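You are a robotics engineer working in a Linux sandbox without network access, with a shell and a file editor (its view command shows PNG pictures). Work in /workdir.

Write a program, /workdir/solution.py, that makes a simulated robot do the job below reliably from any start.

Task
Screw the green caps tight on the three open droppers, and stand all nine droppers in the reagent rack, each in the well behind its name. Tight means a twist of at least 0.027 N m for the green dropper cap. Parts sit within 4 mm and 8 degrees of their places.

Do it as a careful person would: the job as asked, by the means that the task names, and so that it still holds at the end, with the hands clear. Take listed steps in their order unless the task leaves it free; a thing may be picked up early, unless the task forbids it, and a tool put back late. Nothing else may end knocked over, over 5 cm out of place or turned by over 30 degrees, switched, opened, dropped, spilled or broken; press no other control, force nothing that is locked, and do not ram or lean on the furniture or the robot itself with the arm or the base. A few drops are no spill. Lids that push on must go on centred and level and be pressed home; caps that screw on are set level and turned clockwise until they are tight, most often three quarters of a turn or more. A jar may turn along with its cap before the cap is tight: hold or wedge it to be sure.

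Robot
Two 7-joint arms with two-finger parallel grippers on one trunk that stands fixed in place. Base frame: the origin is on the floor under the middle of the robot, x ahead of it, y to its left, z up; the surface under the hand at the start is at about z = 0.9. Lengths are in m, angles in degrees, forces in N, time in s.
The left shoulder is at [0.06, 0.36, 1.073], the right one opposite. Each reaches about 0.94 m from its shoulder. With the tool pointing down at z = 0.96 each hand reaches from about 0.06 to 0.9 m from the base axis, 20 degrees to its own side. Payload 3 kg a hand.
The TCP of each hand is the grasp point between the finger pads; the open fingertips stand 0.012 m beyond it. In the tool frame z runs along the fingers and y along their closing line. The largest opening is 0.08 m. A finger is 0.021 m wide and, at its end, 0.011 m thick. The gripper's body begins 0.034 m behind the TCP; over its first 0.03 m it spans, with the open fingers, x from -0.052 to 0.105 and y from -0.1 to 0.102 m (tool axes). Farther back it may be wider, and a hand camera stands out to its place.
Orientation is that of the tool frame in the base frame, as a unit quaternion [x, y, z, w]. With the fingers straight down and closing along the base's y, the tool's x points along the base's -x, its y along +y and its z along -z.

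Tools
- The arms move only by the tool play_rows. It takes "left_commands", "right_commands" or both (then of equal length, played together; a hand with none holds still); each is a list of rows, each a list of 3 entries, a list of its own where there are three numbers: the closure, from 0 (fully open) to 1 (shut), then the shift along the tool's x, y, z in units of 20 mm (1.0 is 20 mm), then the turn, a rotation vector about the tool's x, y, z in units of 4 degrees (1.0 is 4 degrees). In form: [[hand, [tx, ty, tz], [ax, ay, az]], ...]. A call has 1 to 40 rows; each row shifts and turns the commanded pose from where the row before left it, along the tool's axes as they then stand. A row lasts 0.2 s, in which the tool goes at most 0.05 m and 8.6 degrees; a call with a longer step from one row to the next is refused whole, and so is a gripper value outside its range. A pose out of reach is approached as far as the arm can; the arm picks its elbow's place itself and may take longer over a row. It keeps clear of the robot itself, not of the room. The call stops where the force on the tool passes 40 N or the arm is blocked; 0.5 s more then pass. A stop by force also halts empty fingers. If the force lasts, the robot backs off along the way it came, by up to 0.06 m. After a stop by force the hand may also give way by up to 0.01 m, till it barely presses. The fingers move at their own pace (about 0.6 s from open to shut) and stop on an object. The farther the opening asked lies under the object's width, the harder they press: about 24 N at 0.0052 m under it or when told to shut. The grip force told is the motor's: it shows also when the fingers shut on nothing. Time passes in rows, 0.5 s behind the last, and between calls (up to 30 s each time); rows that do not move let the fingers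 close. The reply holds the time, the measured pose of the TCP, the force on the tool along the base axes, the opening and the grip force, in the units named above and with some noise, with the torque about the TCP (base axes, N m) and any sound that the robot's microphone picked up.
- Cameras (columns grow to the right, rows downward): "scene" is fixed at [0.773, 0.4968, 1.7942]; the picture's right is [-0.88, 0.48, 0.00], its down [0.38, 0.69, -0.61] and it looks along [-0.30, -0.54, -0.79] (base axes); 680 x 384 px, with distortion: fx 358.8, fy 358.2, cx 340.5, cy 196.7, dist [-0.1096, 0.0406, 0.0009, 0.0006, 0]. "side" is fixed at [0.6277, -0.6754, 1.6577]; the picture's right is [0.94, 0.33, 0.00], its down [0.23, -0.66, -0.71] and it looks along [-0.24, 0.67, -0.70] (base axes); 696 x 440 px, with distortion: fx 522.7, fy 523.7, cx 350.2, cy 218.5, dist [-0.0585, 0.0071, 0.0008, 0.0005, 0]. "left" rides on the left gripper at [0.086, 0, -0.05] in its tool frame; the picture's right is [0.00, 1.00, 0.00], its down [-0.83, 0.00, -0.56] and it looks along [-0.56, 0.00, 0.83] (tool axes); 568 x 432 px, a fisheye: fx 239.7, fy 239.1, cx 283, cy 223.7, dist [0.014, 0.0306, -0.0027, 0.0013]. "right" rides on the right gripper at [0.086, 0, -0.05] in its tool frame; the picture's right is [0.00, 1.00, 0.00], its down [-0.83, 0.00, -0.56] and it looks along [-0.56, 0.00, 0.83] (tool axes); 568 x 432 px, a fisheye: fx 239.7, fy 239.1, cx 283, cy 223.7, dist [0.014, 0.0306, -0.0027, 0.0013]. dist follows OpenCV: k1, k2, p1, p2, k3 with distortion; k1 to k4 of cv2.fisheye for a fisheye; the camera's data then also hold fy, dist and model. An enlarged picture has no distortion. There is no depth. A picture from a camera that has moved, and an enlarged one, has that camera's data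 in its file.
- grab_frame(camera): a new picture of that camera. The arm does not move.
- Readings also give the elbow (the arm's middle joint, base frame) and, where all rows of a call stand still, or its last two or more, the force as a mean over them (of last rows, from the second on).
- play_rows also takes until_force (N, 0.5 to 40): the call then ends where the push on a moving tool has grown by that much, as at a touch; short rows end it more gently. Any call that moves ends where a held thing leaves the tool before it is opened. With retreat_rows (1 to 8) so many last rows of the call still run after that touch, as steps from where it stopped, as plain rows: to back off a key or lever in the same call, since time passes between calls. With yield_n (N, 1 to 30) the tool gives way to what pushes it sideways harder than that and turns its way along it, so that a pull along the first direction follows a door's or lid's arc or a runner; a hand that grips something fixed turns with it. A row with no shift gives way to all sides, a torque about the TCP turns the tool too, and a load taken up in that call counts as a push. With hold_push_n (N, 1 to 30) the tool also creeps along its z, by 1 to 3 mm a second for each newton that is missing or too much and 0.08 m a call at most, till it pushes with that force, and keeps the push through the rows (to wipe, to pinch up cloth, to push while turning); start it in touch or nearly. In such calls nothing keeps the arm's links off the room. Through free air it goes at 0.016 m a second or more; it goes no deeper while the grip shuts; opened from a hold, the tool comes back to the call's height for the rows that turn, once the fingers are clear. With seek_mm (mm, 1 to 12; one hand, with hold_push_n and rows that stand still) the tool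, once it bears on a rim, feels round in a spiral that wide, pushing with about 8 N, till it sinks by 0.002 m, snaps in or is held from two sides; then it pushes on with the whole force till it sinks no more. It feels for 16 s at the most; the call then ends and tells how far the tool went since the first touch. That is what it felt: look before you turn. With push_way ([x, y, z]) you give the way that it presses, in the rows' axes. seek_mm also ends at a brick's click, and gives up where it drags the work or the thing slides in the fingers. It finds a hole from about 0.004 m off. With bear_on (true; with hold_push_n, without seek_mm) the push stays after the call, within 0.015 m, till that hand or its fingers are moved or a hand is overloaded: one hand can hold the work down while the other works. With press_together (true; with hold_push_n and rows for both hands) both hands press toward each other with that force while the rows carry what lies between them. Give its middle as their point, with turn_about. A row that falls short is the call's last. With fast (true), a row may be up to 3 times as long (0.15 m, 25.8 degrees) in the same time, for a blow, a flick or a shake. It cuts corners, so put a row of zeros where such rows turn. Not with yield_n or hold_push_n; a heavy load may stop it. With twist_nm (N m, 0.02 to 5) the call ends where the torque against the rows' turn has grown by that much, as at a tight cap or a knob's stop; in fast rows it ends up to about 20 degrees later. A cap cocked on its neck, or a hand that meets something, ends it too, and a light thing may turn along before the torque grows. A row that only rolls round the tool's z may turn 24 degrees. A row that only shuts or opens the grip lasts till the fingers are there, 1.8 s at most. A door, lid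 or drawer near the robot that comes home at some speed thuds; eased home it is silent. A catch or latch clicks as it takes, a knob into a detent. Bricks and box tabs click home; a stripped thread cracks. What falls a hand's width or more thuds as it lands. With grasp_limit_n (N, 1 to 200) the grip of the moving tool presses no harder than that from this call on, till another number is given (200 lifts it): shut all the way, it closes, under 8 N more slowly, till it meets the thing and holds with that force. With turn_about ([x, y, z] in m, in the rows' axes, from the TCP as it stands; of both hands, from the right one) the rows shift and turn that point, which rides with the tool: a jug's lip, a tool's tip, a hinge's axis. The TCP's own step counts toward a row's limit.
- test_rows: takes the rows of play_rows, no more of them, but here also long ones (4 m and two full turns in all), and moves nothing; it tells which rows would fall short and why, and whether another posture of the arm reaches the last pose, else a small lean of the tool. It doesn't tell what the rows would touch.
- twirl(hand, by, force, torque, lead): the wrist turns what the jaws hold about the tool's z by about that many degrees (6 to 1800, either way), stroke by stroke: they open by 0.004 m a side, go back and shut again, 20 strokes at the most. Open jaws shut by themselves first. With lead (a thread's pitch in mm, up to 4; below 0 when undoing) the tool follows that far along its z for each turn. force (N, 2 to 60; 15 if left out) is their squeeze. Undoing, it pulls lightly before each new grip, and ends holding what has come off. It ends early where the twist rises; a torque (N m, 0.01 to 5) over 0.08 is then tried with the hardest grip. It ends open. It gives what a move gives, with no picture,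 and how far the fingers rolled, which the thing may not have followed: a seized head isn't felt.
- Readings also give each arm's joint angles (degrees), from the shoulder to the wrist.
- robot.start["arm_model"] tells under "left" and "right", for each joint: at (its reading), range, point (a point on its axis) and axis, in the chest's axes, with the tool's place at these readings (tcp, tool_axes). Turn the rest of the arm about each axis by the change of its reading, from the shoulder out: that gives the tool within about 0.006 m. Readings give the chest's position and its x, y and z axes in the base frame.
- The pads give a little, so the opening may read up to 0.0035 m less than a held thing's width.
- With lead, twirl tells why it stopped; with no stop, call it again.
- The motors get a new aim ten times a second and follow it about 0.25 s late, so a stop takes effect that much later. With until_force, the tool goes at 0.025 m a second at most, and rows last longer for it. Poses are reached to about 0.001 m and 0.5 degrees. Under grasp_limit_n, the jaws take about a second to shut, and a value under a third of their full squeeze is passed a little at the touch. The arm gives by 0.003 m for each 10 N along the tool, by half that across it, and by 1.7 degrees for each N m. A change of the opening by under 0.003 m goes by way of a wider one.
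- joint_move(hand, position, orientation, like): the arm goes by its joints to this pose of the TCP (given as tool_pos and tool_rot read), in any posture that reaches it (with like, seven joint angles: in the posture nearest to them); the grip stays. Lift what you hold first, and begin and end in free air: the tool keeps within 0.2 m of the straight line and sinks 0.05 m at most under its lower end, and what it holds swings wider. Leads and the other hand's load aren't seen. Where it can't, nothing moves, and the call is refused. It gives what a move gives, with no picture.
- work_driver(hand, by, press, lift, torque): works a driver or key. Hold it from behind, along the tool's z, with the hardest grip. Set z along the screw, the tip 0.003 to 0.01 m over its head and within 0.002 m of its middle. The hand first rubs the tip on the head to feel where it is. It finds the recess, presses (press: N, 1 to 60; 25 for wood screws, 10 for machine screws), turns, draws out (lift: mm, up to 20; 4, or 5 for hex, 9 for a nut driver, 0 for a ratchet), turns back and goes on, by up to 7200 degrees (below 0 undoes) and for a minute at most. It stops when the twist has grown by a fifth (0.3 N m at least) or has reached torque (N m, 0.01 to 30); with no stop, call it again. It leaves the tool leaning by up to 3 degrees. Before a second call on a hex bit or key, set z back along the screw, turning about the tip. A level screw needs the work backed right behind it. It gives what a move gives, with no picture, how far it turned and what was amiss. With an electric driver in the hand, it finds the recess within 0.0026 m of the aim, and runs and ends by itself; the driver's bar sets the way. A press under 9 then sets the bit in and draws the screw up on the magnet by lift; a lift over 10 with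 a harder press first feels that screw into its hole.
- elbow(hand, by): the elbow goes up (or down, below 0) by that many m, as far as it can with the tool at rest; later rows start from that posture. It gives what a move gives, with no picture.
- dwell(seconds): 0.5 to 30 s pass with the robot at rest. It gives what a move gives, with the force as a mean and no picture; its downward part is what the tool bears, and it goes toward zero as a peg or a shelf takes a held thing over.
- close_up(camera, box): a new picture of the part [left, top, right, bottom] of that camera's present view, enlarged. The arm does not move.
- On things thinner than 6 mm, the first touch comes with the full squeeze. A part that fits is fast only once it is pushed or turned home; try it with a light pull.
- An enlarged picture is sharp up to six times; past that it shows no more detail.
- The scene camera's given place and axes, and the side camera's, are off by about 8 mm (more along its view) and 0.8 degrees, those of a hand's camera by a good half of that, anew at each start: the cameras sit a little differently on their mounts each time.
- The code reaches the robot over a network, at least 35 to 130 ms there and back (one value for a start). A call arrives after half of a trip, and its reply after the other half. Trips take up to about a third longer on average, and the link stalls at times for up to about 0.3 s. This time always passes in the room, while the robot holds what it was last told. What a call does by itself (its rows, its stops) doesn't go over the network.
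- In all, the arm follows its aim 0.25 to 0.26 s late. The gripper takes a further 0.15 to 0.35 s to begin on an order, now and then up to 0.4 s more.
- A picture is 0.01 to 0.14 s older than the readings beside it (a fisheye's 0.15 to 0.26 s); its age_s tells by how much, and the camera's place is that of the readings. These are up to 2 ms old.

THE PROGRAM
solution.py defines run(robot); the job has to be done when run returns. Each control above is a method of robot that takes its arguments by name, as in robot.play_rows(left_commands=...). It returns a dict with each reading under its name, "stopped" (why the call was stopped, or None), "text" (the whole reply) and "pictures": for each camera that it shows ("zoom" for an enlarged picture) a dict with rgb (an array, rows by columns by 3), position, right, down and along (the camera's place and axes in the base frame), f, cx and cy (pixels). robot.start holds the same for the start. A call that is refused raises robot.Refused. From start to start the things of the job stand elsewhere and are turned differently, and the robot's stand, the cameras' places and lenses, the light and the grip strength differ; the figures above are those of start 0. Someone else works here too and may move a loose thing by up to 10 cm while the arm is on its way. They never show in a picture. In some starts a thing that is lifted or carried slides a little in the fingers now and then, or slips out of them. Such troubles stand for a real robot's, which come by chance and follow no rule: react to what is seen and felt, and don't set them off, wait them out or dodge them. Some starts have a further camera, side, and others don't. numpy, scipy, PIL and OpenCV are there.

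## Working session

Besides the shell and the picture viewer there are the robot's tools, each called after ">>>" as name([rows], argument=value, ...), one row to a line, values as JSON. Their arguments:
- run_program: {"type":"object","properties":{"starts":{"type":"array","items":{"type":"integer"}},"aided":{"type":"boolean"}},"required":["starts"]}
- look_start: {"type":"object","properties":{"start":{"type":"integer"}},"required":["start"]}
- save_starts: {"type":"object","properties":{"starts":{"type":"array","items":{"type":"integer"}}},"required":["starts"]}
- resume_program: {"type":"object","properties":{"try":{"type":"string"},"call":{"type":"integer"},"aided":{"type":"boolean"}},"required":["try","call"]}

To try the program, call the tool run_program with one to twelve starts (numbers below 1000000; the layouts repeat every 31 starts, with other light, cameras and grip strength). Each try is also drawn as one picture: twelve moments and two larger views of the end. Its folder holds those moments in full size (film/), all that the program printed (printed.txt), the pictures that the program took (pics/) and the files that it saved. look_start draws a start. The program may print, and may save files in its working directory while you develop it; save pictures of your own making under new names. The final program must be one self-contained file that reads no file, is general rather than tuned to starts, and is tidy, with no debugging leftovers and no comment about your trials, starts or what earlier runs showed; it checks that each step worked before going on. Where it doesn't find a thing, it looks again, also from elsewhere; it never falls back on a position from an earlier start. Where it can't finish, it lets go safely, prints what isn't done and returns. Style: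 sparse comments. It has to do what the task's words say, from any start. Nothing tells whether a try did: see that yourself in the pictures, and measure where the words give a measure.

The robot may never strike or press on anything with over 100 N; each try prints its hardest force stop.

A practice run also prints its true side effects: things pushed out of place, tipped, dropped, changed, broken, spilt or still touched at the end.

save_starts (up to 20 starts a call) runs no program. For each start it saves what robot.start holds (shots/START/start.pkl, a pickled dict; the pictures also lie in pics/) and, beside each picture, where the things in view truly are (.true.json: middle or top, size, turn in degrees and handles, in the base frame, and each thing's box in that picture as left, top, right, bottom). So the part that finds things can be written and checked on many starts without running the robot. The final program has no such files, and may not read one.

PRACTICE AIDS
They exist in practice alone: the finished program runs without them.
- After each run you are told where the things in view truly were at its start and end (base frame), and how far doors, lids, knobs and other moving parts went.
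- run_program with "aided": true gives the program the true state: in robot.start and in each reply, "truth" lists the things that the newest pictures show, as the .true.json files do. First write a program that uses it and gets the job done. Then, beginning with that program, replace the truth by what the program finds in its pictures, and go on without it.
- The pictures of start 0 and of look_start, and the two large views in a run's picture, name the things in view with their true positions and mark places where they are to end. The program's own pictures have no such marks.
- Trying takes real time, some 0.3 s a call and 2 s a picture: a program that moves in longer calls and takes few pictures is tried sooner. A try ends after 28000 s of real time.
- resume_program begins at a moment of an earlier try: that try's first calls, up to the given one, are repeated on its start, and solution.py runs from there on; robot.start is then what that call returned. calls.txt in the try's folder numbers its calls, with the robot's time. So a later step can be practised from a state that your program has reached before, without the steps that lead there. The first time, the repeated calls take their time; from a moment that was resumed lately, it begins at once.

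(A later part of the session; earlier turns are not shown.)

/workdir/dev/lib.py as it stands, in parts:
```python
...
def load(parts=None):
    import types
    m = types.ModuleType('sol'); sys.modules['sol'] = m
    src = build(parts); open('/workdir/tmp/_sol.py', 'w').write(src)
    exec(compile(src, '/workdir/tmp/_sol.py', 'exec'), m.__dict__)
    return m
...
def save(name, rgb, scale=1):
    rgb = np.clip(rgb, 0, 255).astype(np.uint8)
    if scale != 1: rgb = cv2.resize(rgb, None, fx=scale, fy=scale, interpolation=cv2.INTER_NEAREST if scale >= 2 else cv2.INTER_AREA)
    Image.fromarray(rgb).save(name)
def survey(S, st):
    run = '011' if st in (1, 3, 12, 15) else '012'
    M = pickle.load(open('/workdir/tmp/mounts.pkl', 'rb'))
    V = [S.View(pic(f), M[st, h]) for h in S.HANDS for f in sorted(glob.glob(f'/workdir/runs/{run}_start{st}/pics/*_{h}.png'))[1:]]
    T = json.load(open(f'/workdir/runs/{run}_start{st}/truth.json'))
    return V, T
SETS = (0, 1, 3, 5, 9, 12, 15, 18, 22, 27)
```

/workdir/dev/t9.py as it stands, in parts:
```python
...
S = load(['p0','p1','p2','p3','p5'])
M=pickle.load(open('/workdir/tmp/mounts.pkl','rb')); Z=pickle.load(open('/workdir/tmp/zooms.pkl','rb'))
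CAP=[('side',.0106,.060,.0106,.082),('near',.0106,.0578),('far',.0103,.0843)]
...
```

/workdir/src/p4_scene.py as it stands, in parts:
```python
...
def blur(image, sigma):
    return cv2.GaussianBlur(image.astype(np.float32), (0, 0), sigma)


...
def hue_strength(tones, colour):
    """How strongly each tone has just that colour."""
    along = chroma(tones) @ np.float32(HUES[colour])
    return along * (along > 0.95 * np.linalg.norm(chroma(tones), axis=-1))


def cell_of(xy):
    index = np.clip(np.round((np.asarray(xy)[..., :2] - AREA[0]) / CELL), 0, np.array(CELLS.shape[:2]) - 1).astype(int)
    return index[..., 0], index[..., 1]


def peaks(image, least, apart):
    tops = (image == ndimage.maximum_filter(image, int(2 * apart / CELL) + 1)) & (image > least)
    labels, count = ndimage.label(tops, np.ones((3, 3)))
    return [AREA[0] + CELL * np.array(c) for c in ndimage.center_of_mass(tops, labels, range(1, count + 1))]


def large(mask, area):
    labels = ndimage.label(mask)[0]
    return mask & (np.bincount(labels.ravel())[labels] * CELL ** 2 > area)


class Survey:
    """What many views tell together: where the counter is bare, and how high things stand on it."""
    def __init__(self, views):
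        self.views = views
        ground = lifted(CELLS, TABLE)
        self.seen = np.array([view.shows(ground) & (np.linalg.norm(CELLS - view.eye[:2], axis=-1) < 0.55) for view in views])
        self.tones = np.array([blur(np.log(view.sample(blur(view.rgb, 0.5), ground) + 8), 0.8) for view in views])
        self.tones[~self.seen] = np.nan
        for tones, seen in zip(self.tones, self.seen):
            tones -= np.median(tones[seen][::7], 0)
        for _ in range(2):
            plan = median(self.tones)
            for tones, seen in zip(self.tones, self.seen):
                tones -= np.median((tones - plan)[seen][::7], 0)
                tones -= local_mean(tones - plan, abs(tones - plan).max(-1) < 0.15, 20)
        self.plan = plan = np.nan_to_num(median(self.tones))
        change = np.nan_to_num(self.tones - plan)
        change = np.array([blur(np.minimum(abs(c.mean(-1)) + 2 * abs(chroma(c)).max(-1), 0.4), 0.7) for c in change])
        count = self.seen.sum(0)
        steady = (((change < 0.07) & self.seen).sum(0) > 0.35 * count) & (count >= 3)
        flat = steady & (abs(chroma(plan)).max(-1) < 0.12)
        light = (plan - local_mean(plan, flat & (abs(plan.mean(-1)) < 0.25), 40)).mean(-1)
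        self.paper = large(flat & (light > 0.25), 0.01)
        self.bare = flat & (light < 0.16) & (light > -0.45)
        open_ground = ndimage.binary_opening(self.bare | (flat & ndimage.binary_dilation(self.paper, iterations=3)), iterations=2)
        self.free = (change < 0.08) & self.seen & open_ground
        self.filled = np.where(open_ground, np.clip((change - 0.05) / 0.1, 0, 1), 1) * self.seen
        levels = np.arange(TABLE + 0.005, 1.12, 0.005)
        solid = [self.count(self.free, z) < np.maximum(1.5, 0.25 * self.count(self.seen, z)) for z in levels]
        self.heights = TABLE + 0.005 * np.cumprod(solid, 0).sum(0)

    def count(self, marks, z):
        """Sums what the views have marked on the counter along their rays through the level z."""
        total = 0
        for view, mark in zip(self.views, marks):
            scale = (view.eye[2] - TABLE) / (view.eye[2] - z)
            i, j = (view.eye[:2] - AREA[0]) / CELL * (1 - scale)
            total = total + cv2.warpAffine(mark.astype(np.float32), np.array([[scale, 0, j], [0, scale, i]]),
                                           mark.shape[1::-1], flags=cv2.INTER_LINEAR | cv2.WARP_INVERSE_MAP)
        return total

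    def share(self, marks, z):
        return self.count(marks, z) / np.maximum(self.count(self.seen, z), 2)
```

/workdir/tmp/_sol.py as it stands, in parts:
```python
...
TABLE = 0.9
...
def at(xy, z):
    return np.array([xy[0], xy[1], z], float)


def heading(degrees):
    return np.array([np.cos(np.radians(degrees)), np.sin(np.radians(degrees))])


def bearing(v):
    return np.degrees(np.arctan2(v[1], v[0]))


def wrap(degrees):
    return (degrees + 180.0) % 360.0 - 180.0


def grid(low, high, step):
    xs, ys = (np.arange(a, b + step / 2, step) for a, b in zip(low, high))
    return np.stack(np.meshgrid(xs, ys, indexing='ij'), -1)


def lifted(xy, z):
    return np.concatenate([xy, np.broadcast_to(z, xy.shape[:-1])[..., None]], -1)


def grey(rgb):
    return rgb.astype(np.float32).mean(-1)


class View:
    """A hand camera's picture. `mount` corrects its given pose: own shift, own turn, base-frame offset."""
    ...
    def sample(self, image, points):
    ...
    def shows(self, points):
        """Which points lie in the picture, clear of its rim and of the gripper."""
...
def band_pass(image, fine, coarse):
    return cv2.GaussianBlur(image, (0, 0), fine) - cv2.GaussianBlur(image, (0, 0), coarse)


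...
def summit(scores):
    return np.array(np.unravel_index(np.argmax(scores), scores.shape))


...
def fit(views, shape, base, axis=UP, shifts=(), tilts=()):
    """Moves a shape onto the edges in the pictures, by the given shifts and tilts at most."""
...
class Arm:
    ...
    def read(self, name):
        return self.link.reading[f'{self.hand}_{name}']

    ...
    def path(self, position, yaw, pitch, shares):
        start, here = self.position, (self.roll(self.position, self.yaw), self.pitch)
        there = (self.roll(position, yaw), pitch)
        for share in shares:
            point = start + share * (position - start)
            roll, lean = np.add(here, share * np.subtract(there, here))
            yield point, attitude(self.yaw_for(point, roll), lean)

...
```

View /workdir/tmp/a.png

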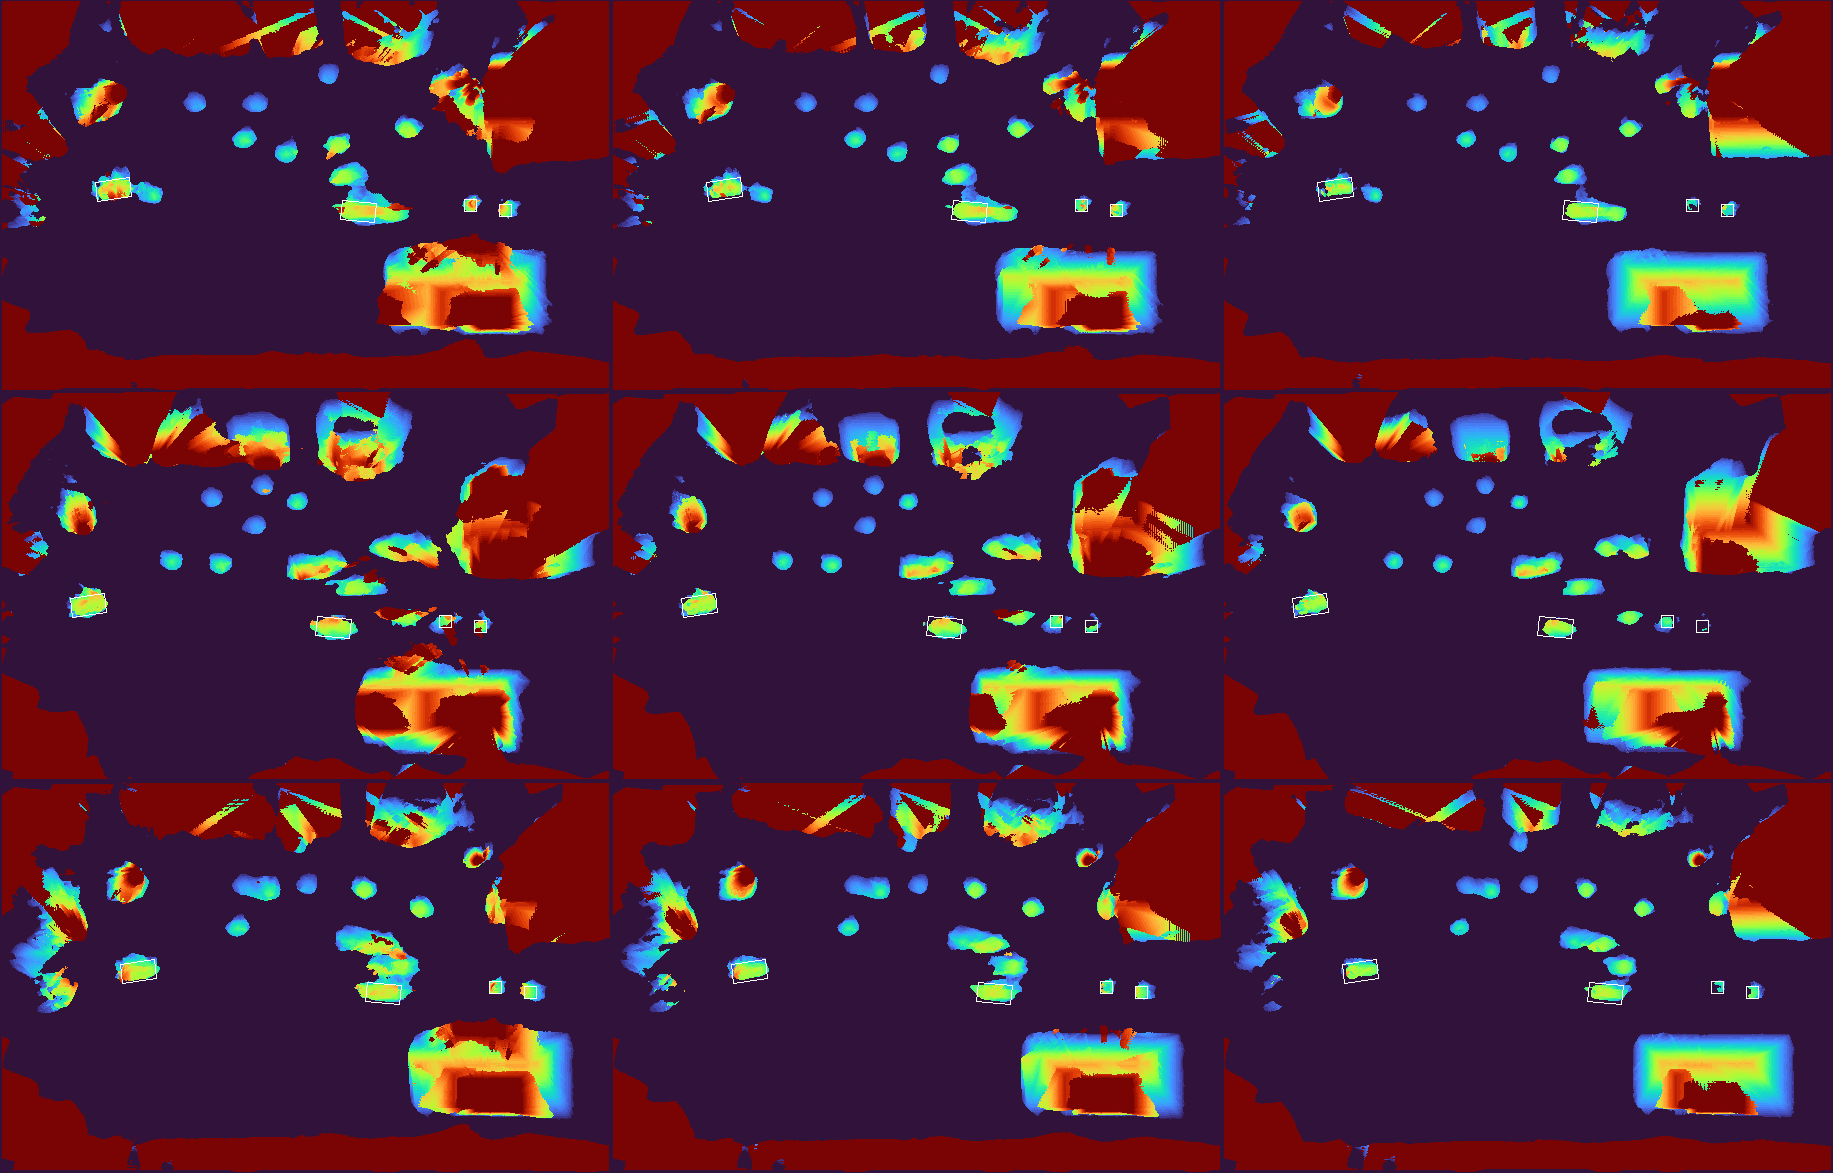

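```bash
cd /workdir; python3 - <<'E'
import re
s=open('src/p4_scene.py').read()
old=s[s.index("        self.free = (change"):s.index("    def count(self")]
new='''        self.filled = np.where(open_ground, np.clip((change - 0.05) / 0.1, 0, 1), 1) * self.seen
        self.dark = large(ndimage.binary_opening(light < -0.5, iterations=3), 0.002)
        self.heights = self.carve()

    def carve(self):
        levels = np.arange(TABLE + 0.005, 1.09, 0.005)
        shares = np.array([self.share(self.filled, z, unseen=0.69) for z in levels])
        sums = np.cumsum(shares - 0.68, 0)
        heights = np.where(sums.max(0) > 0.3, levels[sums.argmax(0)], TABLE)
        # Rays can't pass behind broad dark things or the counter's edge, so only light things are taken as tall.
        tall = ndimage.binary_opening((heights > 1.04) & ~ndimage.binary_dilation(self.dark, iterations=12), iterations=4)
        return np.where(ndimage.binary_dilation(tall, iterations=4), heights, np.minimum(heights, 0.996))

'''
s=s.replace(old,new)
s=s.replace('''    def share(self, marks, z):
        return self.count(marks, z) / np.maximum(self.count(self.seen, z), 2)
''','''    def share(self, marks, z, unseen=0.0):
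        rays = self.count(self.seen, z)
        return (self.count(marks, z) + unseen * np.maximum(3 - rays, 0)) / np.maximum(rays, 3)
''')
open('src/p4_scene.py','w').write(s)
E
cat > dev/t21.py <<'E'
from lib import *
S = load()
from scipy import ndimage
CAP=[('side',.0106,.060,.0106,.082),('near',.0106,.0586),('far',.0103,.0846)]
LOOSE=[('side',.0106,.002,.0106,.024),('near',.0106,.0003),('far',.0103,.0263)]
BODY=[('side',.0135,.008,.0135,.038),('side',.012,.040,.012,.048),('near',.0135,.0411),('near',.0135,.0078)]
NECK=[('side',.0079,.059,.0079,.065),('side',.0033,.0735,.0024,.0785),('near',.008,.0599),('far',.008,.066)]
XY=[(0.005,0,0),(0,0.005,0)]
for st in map(int,sys.argv[1:]):
    V,T=survey(S,st)
    s=S.Survey(V); t0=time.time()
    def true(xy):
        t=min([t for t in T if not t['name'].endswith('dropper cap') or t['centre'][2]<0.93],key=lambda t:np.linalg.norm(np.array(t['centre'][:2])-xy)); d=np.linalg.norm(np.array(t['centre'][:2])-xy)
        return f"{t['name'][:18]} {d*1000:.1f}" if d<0.04 else '-'
    def near(xy,n=6):
        p=S.at(xy,0.94); return sorted([v for v in V if v.shows(p+[0,0,0.04]) and v.shows(p-[0,0,0.04])],key=lambda v:np.linalg.norm(v.eye-p))[:n]
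    tn=np.nan_to_num(s.tones); found=[]
    print('start',st)
    for c in S.HUES:
        marks=S.hue_strength(tn,c)>0.3
        for z in ((0.972,0.913) if c=='green' else (0.972,)):
            sh=S.blur(s.share(marks,z),2)
            for xy in S.peaks(sh,0.45,0.016):
                if s.dark[S.cell_of(xy)]: continue
                b,_,sc=S.fit(near(xy),CAP if z>.95 else LOOSE,S.at(xy,0.9),shifts=XY)
                tr=true(b[:2]); found.append(b[:2])
                print(f'  {c} {z} {sh[S.cell_of(xy)]:.2f} fit {sc:.2f} {xy.round(2)} {tr}')
    body=S.blur(np.mean([s.share(s.filled,z) for z in (0.92,0.935,0.95,0.96)],0),2.5)
    for xy in S.peaks(body,0.6,0.014):
        if s.dark[S.cell_of(xy)] or min(np.linalg.norm(np.array(found)-xy,axis=1))<0.02 or not 0.45<xy[0]<0.9 or abs(xy[1])>0.52: continue
        b,_,sc=S.fit(near(xy),BODY+NECK,S.at(xy,0.9),shifts=XY)
        print(f'  open {body[S.cell_of(xy)]:.2f} fit {sc:.2f} {xy.round(2)} {true(b[:2])}')
    print(time.time()-t0)
E
python3 dev/t21.py 27 0 9
```

```text
start 27
  green 0.972 0.75 fit 0.26 [0.93 0.02] -
  green 0.972 0.84 fit 0.25 [0.94 0.05] -
  green 0.913 0.48 fit 0.50 [ 0.75 -0.58] -
  green 0.913 0.98 fit 0.69 [0.79 0.11] green dropper cap 0.5
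  green 0.913 0.98 fit 0.71 [0.79 0.23] green dropper cap 0.3
  green 0.913 0.98 fit 0.69 [ 0.85 -0.04] green dropper cap 0.9
  yellow 0.972 0.99 fit 0.67 [ 0.57 -0.17] dpd dye dropper 0.7
  yellow 0.972 0.99 fit 0.66 [ 0.65 -0.07] dpd buffer dropper 0.6
  blue 0.972 0.68 fit 0.45 [ 0.4  -0.21] -
  blue 0.972 0.52 fit 0.33 [ 0.4  -0.15] -
  blue 0.972 0.74 fit 0.26 [ 0.4  -0.42] -
  blue 0.972 0.60 fit 0.41 [ 0.4  -0.28] reagent rack 34.6
  blue 0.972 0.53 fit 0.47 [ 0.41 -0.34] reagent rack 34.0
  blue 0.972 0.62 fit 0.42 [ 0.41 -0.39] -
  blue 0.972 0.90 fit 0.43 [ 0.44 -0.39] -
  blue 0.972 0.86 fit 0.53 [ 0.44 -0.28] -
  blue 0.972 0.91 fit 0.53 [ 0.44 -0.23] -
  blue 0.972 0.94 fit 0.45 [ 0.44 -0.2 ] -
  blue 0.972 0.86 fit 0.51 [ 0.44 -0.33] reagent rack 28.1
  blue 0.972 0.59 fit 0.35 [ 0.5  -0.33] -
  blue 0.972 0.57 fit 0.39 [ 0.5  -0.29] -
  blue 0.972 0.57 fit 0.32 [ 0.5  -0.26] -
  blue 0.972 0.98 fit 0.71 [ 0.71 -0.06] calcium buffer dro 0.6
  blue 0.972 0.99 fit 0.78 [ 0.78 -0.31] edta titrant dropp 0.9
  blue 0.972 0.64 fit 0.42 [ 0.81 -0.49] -
  blue 0.972 0.99 fit 0.62 [ 0.83 -0.26] calcium dye droppe 0.3
  blue 0.972 0.48 fit 0.33 [0.93 0.31] distilled water bo 22.0
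  red 0.972 0.99 fit 0.68 [ 0.74 -0.19] phenol red dropper 0.5
  open 0.99 fit 0.39 [ 0.58 -0.12] chlorine comparato 17.8
  open 0.90 fit 0.32 [ 0.58 -0.39] photometer vial 1.5
  open 0.81 fit 0.31 [ 0.59 -0.32] photometer vial 0.5
  open 0.90 fit 0.47 [0.61 0.31] thiosulfate droppe 1.0
  open 0.99 fit 0.37 [0.63 0.38] pH comparator 19.6
  open 0.95 fit 0.45 [0.69 0.05] acid titrant dropp 0.5
  open 0.95 fit 0.31 [0.71 0.51] pool sample bottle 20.2
  open 0.99 fit 0.58 [0.72 0.13] alkalinity dye dro 0.5
  open 0.99 fit 0.33 [0.78 0.4 ] spa sample bottle  17.7
10.4038565158844
start 0
  green 0.972 0.63 fit 0.49 [ 0.67 -0.5 ] -
  green 0.972 0.58 fit 0.27 [0.87 0.11] -
  green 0.972 0.68 fit 0.25 [0.87 0.07] -
  green 0.913 0.98 fit 0.67 [0.73 0.11] green dropper cap 0.7
  green 0.913 0.98 fit 0.72 [0.78 0.2 ] green dropper cap 0.5
  green 0.913 0.82 fit 0.66 [0.81 0.1 ] green dropper cap 0.3
  yellow 0.972 0.99 fit 0.65 [ 0.55 -0.19] dpd buffer dropper 0.4
  yellow 0.972 0.99 fit 0.66 [ 0.61 -0.1 ] dpd dye dropper 0.3
  blue 0.972 0.66 fit 0.40 [ 0.34 -0.34] -
  blue 0.972 0.75 fit 0.54 [ 0.35 -0.19] -
  blue 0.972 0.75 fit 0.24 [ 0.36 -0.38] -
  blue 0.972 0.62 fit 0.28 [ 0.36 -0.12] -
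  blue 0.972 0.55 fit 0.50 [ 0.37 -0.3 ] -
  blue 0.972 0.69 fit 0.37 [ 0.39 -0.37] -
  blue 0.972 0.70 fit 0.46 [ 0.39 -0.34] -
  blue 0.972 0.86 fit 0.52 [ 0.39 -0.29] -
  blue 0.972 0.94 fit 0.49 [ 0.39 -0.2 ] -
  blue 0.972 0.92 fit 0.42 [ 0.39 -0.16] -
  blue 0.972 0.50 fit 0.39 [ 0.45 -0.19] -
  blue 0.972 0.50 fit 0.36 [ 0.45 -0.3 ] -
  blue 0.972 0.98 fit 0.70 [0.64 0.01] calcium buffer dro 0.5
  blue 0.972 0.98 fit 0.61 [ 0.65 -0.03] calcium dye droppe 0.7
  blue 0.972 0.99 fit 0.69 [ 0.68 -0.21] edta titrant dropp 0.1
  blue 0.972 0.58 fit 0.31 [0.79 0.48] spa sample bottle  36.3
  blue 0.972 0.52 fit 0.35 [0.88 0.24] chlorine standard  27.1
  blue 0.972 0.52 fit 0.32 [ 0.9  -0.06] -
  blue 0.972 0.49 fit 0.33 [ 0.91 -0.15] -
  blue 0.972 0.73 fit 0.30 [ 0.94 -0.1 ] -
  red 0.972 0.72 fit 0.55 [ 0.68 -0.44] power button 4.2
  red 0.972 0.99 fit 0.68 [ 0.68 -0.15] phenol red dropper 0.4
  open 0.73 fit 0.28 [ 0.52 -0.34] photometer vial 3.7
  open 0.99 fit 0.39 [ 0.52 -0.06] chlorine comparato 13.3
  open 0.92 fit 0.30 [ 0.54 -0.27] photometer vial 5.7
  open 1.00 fit 0.38 [0.58 0.43] pH comparator 12.6
  open 0.99 fit 0.61 [0.65 0.18] alkalinity dye dro 0.5
  open 0.97 fit 0.44 [ 0.65 -0.52] -
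  open 0.93 fit 0.46 [0.66 0.28] thiosulfate droppe 0.6
  open 1.00 fit 0.38 [ 0.71 -0.52] -
  open 0.95 fit 0.31 [0.74 0.44] spa sample bottle  17.6
  open 0.93 fit 0.49 [0.78 0.03] acid titrant dropp 0.4
  open 0.86 fit 0.23 [ 0.88 -0.16] -
  open 1.00 fit 0.25 [0.88 0.09] -
11.577821254730225
start 9
  green 0.972 0.62 fit 0.25 [0.93 0.01] -
  green 0.972 0.89 fit 0.26 [ 0.94 -0.02] -
  green 0.913 0.86 fit 0.70 [0.79 0.14] green dropper cap 0.6
  green 0.913 0.97 fit 0.66 [0.79 0.  ] green dropper cap 0.4
  green 0.913 0.98 fit 0.69 [0.88 0.03] green dropper cap 0.6
  yellow 0.972 0.99 fit 0.67 [ 0.75 -0.22] dpd buffer dropper 1.2
  yellow 0.972 1.00 fit 0.80 [ 0.75 -0.37] dpd dye dropper 1.1
  blue 0.972 0.74 fit 0.29 [ 0.4  -0.47] -
  blue 0.972 0.79 fit 0.44 [ 0.4  -0.25] -
  blue 0.972 0.50 fit 0.28 [ 0.4 -0.2] -
  blue 0.972 0.72 fit 0.41 [ 0.41 -0.43] -
  blue 0.972 0.70 fit 0.49 [ 0.41 -0.39] reagent rack 31.7
  blue 0.972 0.61 fit 0.50 [ 0.41 -0.32] reagent rack 39.8
  blue 0.972 0.76 fit 0.52 [ 0.43 -0.29] -
  blue 0.972 0.86 fit 0.43 [ 0.44 -0.43] -
  blue 0.972 0.85 fit 0.53 [ 0.44 -0.4 ] -
  blue 0.972 0.81 fit 0.51 [ 0.44 -0.32] -
  blue 0.972 0.78 fit 0.58 [ 0.44 -0.27] -
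  blue 0.972 0.77 fit 0.47 [ 0.44 -0.24] -
  blue 0.972 0.60 fit 0.46 [ 0.46 -0.33] -
  blue 0.972 0.57 fit 0.41 [ 0.46 -0.43] -
  blue 0.972 0.99 fit 0.63 [ 0.68 -0.14] calcium dye droppe 0.7
  blue 0.972 0.62 fit 0.27 [0.74 0.51] pool sample bottle 39.4
  blue 0.972 0.99 fit 0.72 [ 0.78 -0.11] calcium buffer dro 0.4
  blue 0.972 0.99 fit 0.76 [ 0.85 -0.33] edta titrant dropp 0.3
  blue 0.972 0.55 fit 0.34 [0.94 0.25] distilled water bo 26.0
  red 0.972 0.99 fit 0.69 [ 0.63 -0.18] phenol red dropper 0.5
  red 0.972 0.78 fit 0.58 [ 0.73 -0.53] zero button 36.5
  open 0.69 fit 0.25 [0.57 0.49] sample cup 17.6
  open 0.99 fit 0.39 [ 0.58 -0.16] chlorine comparato 11.6
  open 0.89 fit 0.32 [ 0.58 -0.44] photometer vial 3.9
  open 0.82 fit 0.30 [ 0.59 -0.37] photometer vial 5.8
  open 0.72 fit 0.24 [0.61 0.51] sample cup 37.5
  open 0.98 fit 0.38 [0.63 0.33] pH comparator 19.8
  open 0.91 fit 0.46 [ 0.68 -0.09] acid titrant dropp 0.9
  open 0.96 fit 0.29 [0.7 0.5] pool sample bottle 24.5
  open 0.92 fit 0.43 [0.71 0.14] thiosulfate droppe 1.5
  open 0.98 fit 0.29 [0.72 0.47] pool sample bottle 17.0
  open 0.94 fit 0.24 [0.77 0.49] -
  open 0.99 fit 0.39 [0.78 0.08] alkalinity dye dro 0.4
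  open 0.96 fit 0.31 [0.78 0.35] spa sample bottle  17.1
  open 0.96 fit 0.24 [0.79 0.51] -
  open 0.74 fit 0.22 [0.9 0.5] -
12.370959520339966
```

```bash
cd /workdir; cat > dev/t22.py <<'E'
from lib import *
S = load()
ims=[]
for st in S and SETS:
    V,T=survey(S,st)
    r=[t for t in T if 'rack' in t['name']]
    print(st,[(t['centre'],t['yaw']) for t in r])
    if not r or len(ims)>=3: continue
    c=np.array(r[0]['centre'][:2]); a=r[0]['yaw']+90
    g=S.grid((-0.08,-0.16),(0.08,0.16),0.00025)
    P=S.lifted(c+g[...,:1]*S.heading(a)+g[...,1:]*S.heading(a+90),0.93)
    v=V[9]
    im=np.ascontiguousarray(v.sample(v.rgb,P)[::-1,::-1])
    for x in [0.046]:
        for k in range(5): cv2.circle(im,(int(640-0.057*(2-k)*4000),int(320-x*4000)),64,(255,255,0))
    for k in range(4): cv2.circle(im,(int(640-0.057*(1.5-k)*4000),int(320+0.016*4000)),64,(255,255,0))
    for k in range(0,640,40): cv2.line(im,(0,k),(30,k),(255,0,0)); cv2.putText(im,str(80-k//4),(32,k+4),0,0.4,(255,0,0))
    ims.append(im)
save('/workdir/tmp/a.png',np.vstack(ims[:2]))
E
python3 dev/t22.py
```

```text
0 []
1 []
3 []
5 []
9 [([0.418, -0.36, 0.915], -90.0)]
12 [([0.368, -0.16, 0.915], -90.0)]
15 [([0.368, -0.31, 0.915], -90.0)]
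18 [([0.368, -0.36, 0.915], -90.0)]
22 [([0.418, -0.31, 0.915], -90.0)]
27 [([0.418, -0.31, 0.915], -90.0)]
```

View /workdir/tmp/a.png

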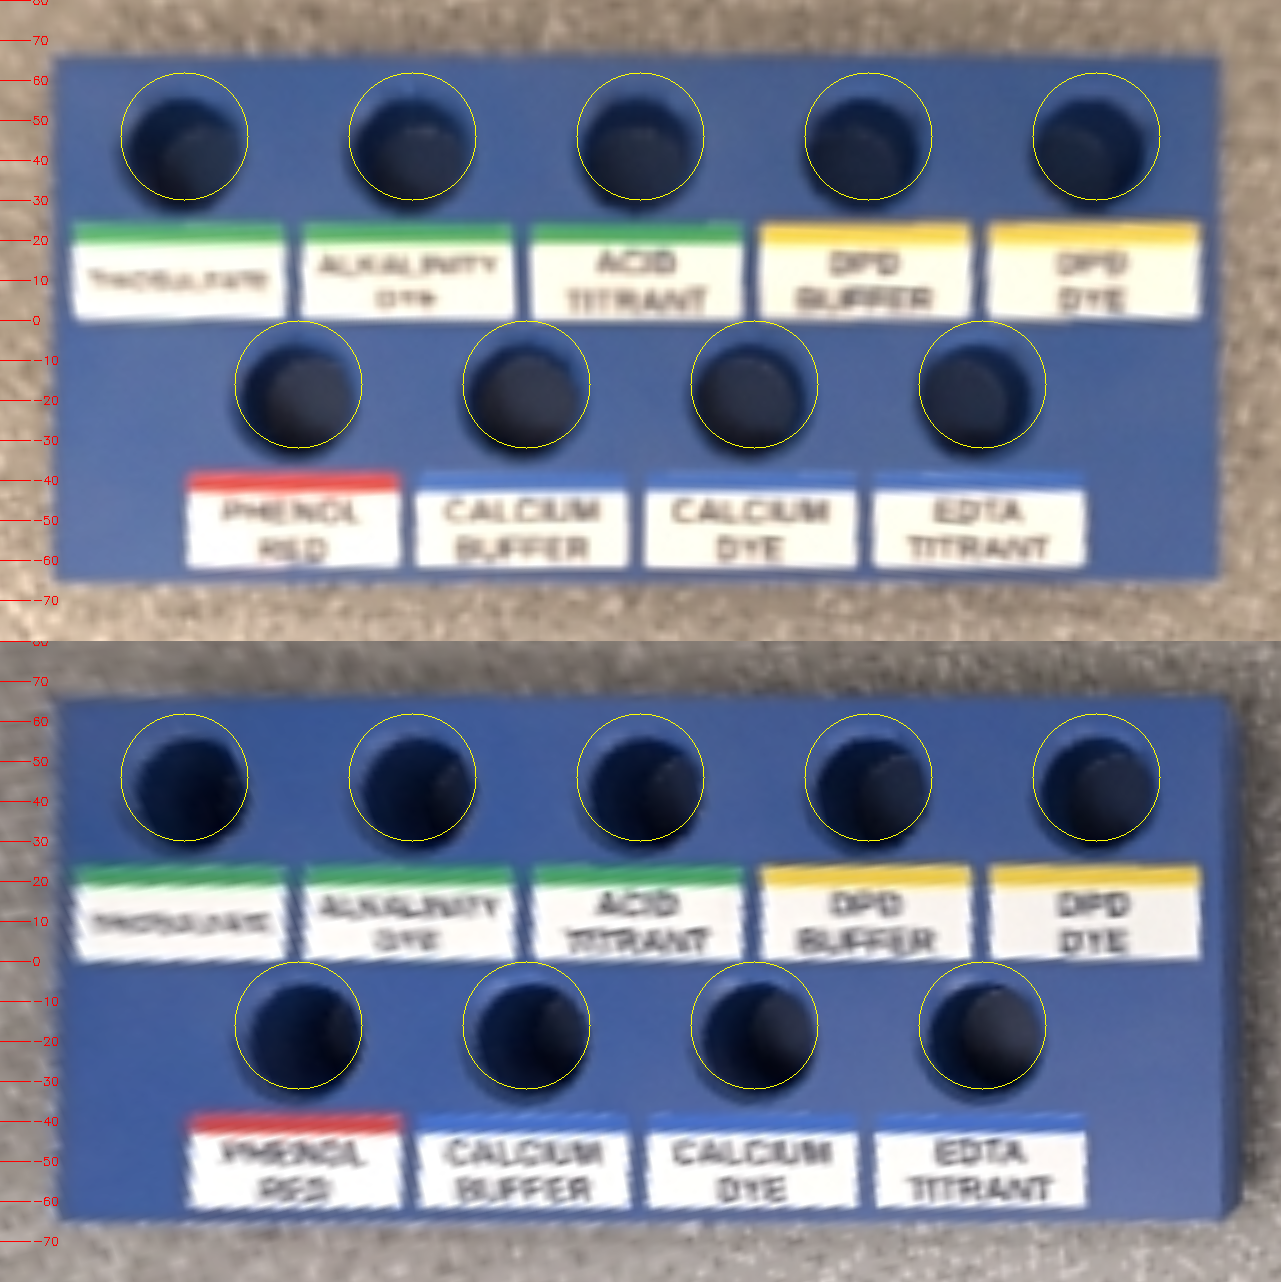

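```bash
cd /workdir; cat > dev/t23.py <<'E'
from lib import *
S = load()
M=pickle.load(open('/workdir/tmp/mounts.pkl','rb')); Z=pickle.load(open('/workdir/tmp/zooms.pkl','rb'))
BODY=[('side',.0135,.008,.0135,.038),('side',.012,.040,.012,.048),('near',.0135,.0411),('near',.0135,.0078)]
CAP=[('side',.0106,.060,.0106,.082),('near',.0106,.0586),('far',.0103,.0846)]
XY=[(0.004,0,0),(0,0.004,0)]
ims=[]
for st,t,p,h in Z:
    v=S.View(p,M[st,h]); c=S.at(t['centre'],0.9)
    op=t['name'].split()[0] in('thiosulfate','acid','alkalinity')
    b,a,s=S.fit([v],BODY if op else BODY+CAP,c,shifts=XY)
    az=S.bearing(v.eye-b); off=S.wrap(t['yaw']+270-az)
    if abs(off)>62: continue
    g=S.grid((0,-80),(0.038,80),0.0001) if 0 else None
    hs=np.arange(0.043,0.006,-0.0001); an=np.radians(t['yaw']+270+np.arange(-80,80,0.4244))
    P=b+np.stack([0.0135*np.cos(an)[None]+0*hs[:,None],0.0135*np.sin(an)[None]+0*hs[:,None],hs[:,None]+0*an[None]],-1)
    im=np.ascontiguousarray(v.sample(v.rgb,P))
    cv2.putText(im,f"{t['name'][:14]} {off:.0f}",(5,360),0,0.6,(255,0,0),2)
    for k in range(30,370,50): cv2.line(im,(0,k),(15,k),(255,0,0)); cv2.putText(im,str(43-k//10),(16,k+4),0,0.4,(255,0,0))
    ims.append(im)
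print(len(ims))
ims+= [ims[0]*0]*(-len(ims)%5)
save('/workdir/tmp/a.png',np.vstack([np.hstack(ims[i:i+5]) for i in range(0,len(ims),5)]))
E
python3 dev/t23.py
```

```text
34
```

View /workdir/tmp/a.png

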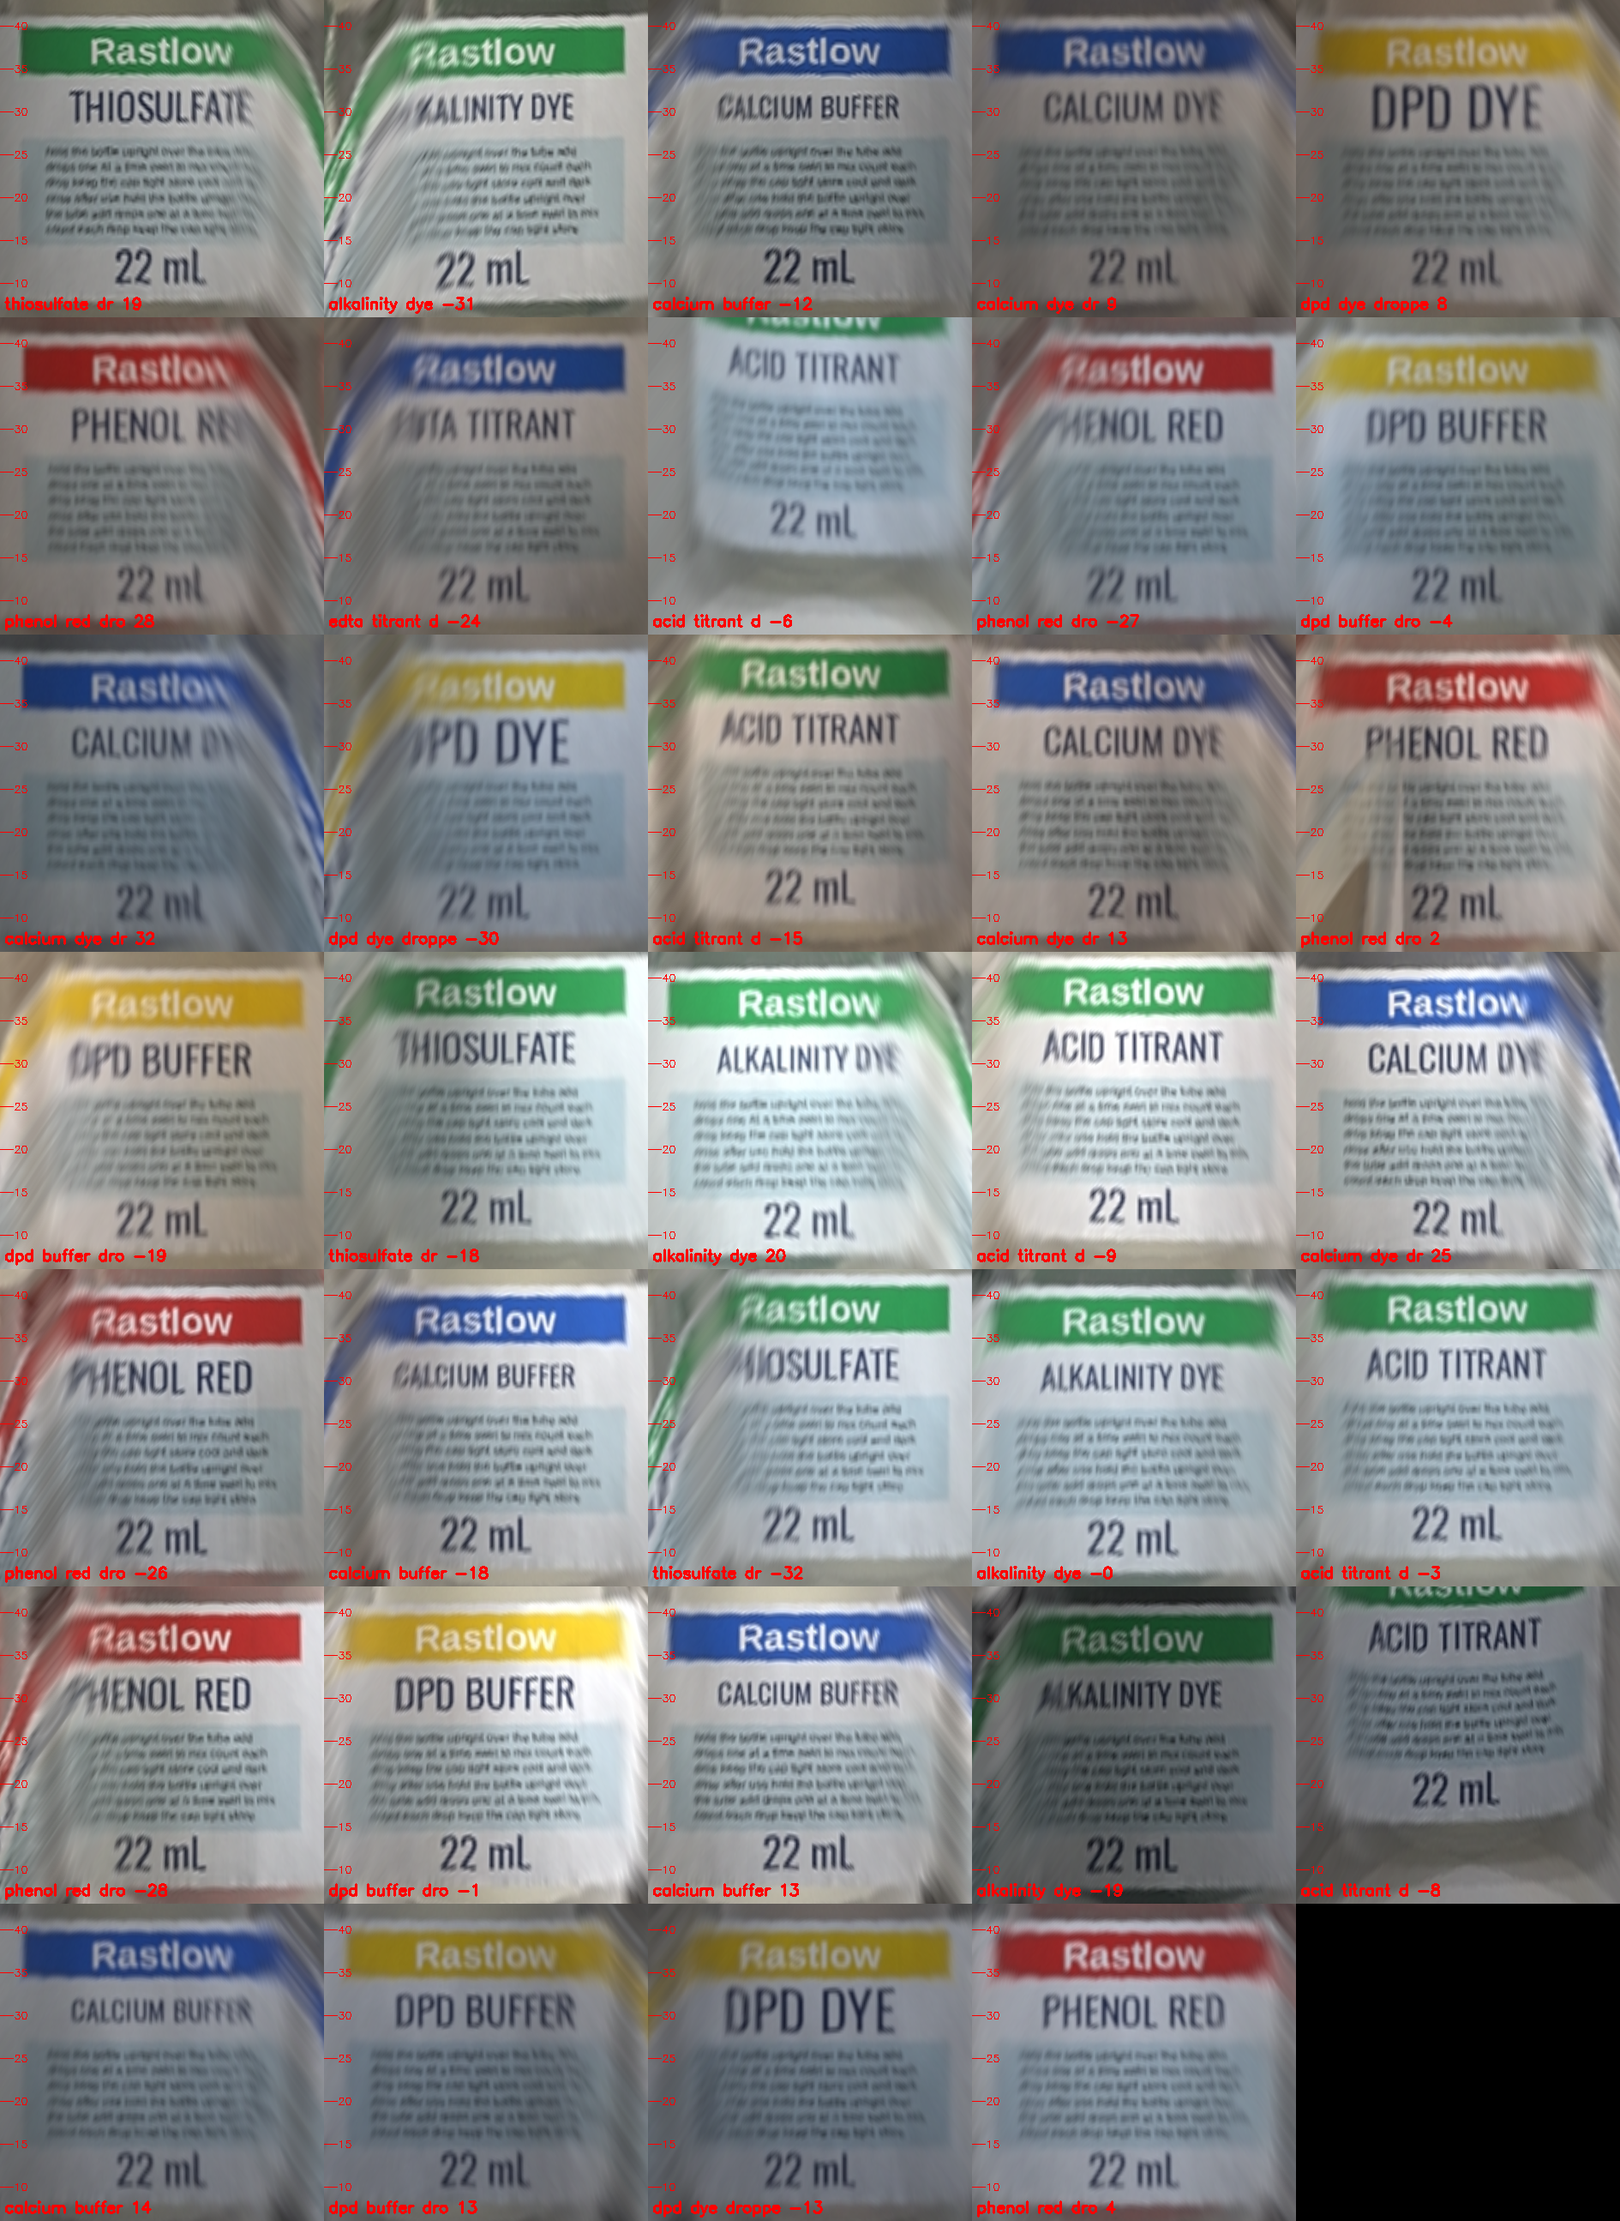

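```bash
cd /workdir; cat > dev/t24.py <<'E'
from lib import *
S = load()
from PIL import ImageFont, ImageDraw
M=pickle.load(open('/workdir/tmp/mounts.pkl','rb')); Z=pickle.load(open('/workdir/tmp/zooms.pkl','rb'))
BODY=[('side',.0135,.008,.0135,.038),('side',.012,.040,.012,.048),('near',.0135,.0411),('near',.0135,.0078)]
CAP=[('side',.0106,.060,.0106,.082),('near',.0106,.0586),('far',.0103,.0846)]
XY=[(0.004,0,0),(0,0.004,0)]
NAMES={'THIOSULFATE':'green','ALKALINITY DYE':'green','ACID TITRANT':'green','DPD BUFFER':'yellow','DPD DYE':'yellow','PHENOL RED':'red','CALCIUM BUFFER':'blue','CALCIUM DYE':'blue','EDTA TITRANT':'blue'}
if not os.path.exists('tmp/unw.pkl'):
  U=[]
  for st,t,p,h in Z:
    v=S.View(p,M[st,h]); c=S.at(t['centre'],0.9)
    op=t['name'].split()[0] in('thiosulfate','acid','alkalinity')
    b,a,s=S.fit([v],BODY if op else BODY+CAP,c,shifts=XY)
    if np.linalg.norm(b-c)>0.003: b=c
    az=S.bearing(v.eye-b); off=S.wrap(t['yaw']+270-az)
    hs=np.arange(0.0365,0.0245,-0.00015); an=np.radians(az+np.arange(-85,85,0.4244*1.5))
    P=b+np.stack([0.0135*np.cos(an)[None]+0*hs[:,None],0.0135*np.sin(an)[None]+0*hs[:,None],hs[:,None]+0*an[None]],-1)
    U.append((t['name'][:-8].upper(),off,v.sample(v.rgb,P)))
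  pickle.dump(U,open('tmp/unw.pkl','wb'))
U=pickle.load(open('tmp/unw.pkl','rb'))
def glyph(ch,mode):
    im=np.zeros((120,120),np.uint8)
    if mode=='h': cv2.putText(im,ch,(10,100),cv2.FONT_HERSHEY_SIMPLEX,3,255,9)
    else:
        I=Image.fromarray(im); ImageDraw.Draw(I).text((10,10),ch,255,ImageFont.load_default(80),stroke_width=3); im=np.array(I)
    x,y,w,h=cv2.boundingRect(im); return im[y:y+h,x:x+w]
WID={'I':12,'M':56,'E':32,'F':31,'L':32,'T':37,'A':46,'Y':46,'N':41,' ':12}
GAP={'I':7,'A':2,'Y':2,'T':2}
def line(text,mode):
    parts=[]
    for ch in text:
        w=WID.get(ch,42); g=GAP.get(ch,5)
        im=np.zeros((81,w),np.uint8) if ch==' ' else cv2.resize(glyph(ch,mode),(w,81),interpolation=cv2.INTER_AREA)
        parts.append(np.pad(im,((0,0),(g,g))))
    im=np.hstack(parts); x,y,w,h=cv2.boundingRect(im); return im[:,x:x+w].astype(np.float32)
def bp(a,s): return S.band_pass(a,s,5)
for mode in 'ah':
  for sg in (1.0,1.6):
    TP={}
    for n in NAMES:
        l=line(n,mode); TP[n]=[]
        for w in (134,137,140,143):
            t=np.pad(cv2.resize(l,(w,int(round(w*81/l.shape[1]))),interpolation=cv2.INTER_AREA),12)
            TP[n].append(-bp(t,sg)[10:-10,10:-10])
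    out=[]
    for name,off,im in U:
        g=bp(np.log(S.grey(im)+10),sg*0.7)
        sc={n:max(cv2.matchTemplate(g,t,cv2.TM_CCOEFF_NORMED).max() for t in TP[n]) for n in NAMES}
        other=max(v for n,v in sc.items() if n!=name); same=max([v for n,v in sc.items() if n!=name and NAMES[n]==NAMES[name]]+[0])
        out.append((name,off,sc[name],same,other))
    a=np.array([o[2:] for o in out]); print(mode,sg,a.mean(0).round(2),'min margin',(a[:,0]-a[:,1]).min().round(2),(a[:,0]-a[:,2]).min().round(2))
    if mode==sys.argv[1] and sg==1.0:
        for o in sorted(out): print('   %s %.0f %.2f %.2f %.2f'%o)
        rows=[]
        for n in NAMES:
            name,off,im=min([u for u in U if u[0]==n],key=lambda u:abs(u[1])); g=bp(np.log(S.grey(im)+10),0.7)
            t=max(TP[n],key=lambda t:cv2.matchTemplate(g,t,cv2.TM_CCOEFF_NORMED).max()); i,j=S.summit(cv2.matchTemplate(g,t,cv2.TM_CCOEFF_NORMED))
            c=g[i:i+t.shape[0],j:j+t.shape[1]]; rows+= [np.pad(128+45*x/x.std(),((0,0),(0,160-x.shape[1]))) for x in (c,t)]
        save('tmp/a.png',np.vstack(rows),3)
E
python3 dev/t24.py a
```

```text
a 1.0 [0.74 0.25 0.41] min margin -0.03 -0.04
   ACID TITRANT -15 0.84 0.35 0.63
   ACID TITRANT -9 0.85 0.38 0.61
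   ACID TITRANT -8 0.22 0.26 0.27
   ACID TITRANT -5 0.52 0.32 0.54
   ACID TITRANT -3 0.83 0.37 0.60
   ALKALINITY DYE -31 0.71 0.33 0.45
   ALKALINITY DYE -19 0.82 0.36 0.43
   ALKALINITY DYE -0 0.82 0.35 0.42
   ALKALINITY DYE 20 0.78 0.26 0.39
   CALCIUM BUFFER -18 0.80 0.28 0.35
   CALCIUM BUFFER -12 0.83 0.27 0.39
   CALCIUM BUFFER 13 0.80 0.27 0.36
   CALCIUM BUFFER 14 0.78 0.30 0.35
   CALCIUM DYE 9 0.80 0.28 0.38
   CALCIUM DYE 13 0.80 0.29 0.36
   CALCIUM DYE 25 0.79 0.29 0.34
   CALCIUM DYE 32 0.71 0.30 0.34
   DPD BUFFER -19 0.77 0.30 0.39
   DPD BUFFER -4 0.77 0.30 0.38
   DPD BUFFER -1 0.81 0.27 0.40
   DPD BUFFER 13 0.79 0.30 0.39
   DPD DYE -30 0.68 0.27 0.27
   DPD DYE -13 0.67 0.21 0.29
   DPD DYE 8 0.68 0.32 0.33
   EDTA TITRANT -24 0.80 0.28 0.68
   PHENOL RED -28 0.75 0.00 0.41
   PHENOL RED -27 0.72 0.00 0.43
   PHENOL RED -26 0.76 0.00 0.42
   PHENOL RED 2 0.78 0.00 0.42
   PHENOL RED 4 0.81 0.00 0.41
   PHENOL RED 28 0.69 0.00 0.41
   THIOSULFATE -32 0.65 0.35 0.37
   THIOSULFATE -18 0.68 0.36 0.41
   THIOSULFATE 19 0.69 0.39 0.43
a 1.6 [0.76 0.26 0.43] min margin -0.04 -0.08
h 1.0 [0.73 0.25 0.4 ] min margin -0.01 -0.06
h 1.6 [0.75 0.25 0.41] min margin -0.02 -0.06
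```

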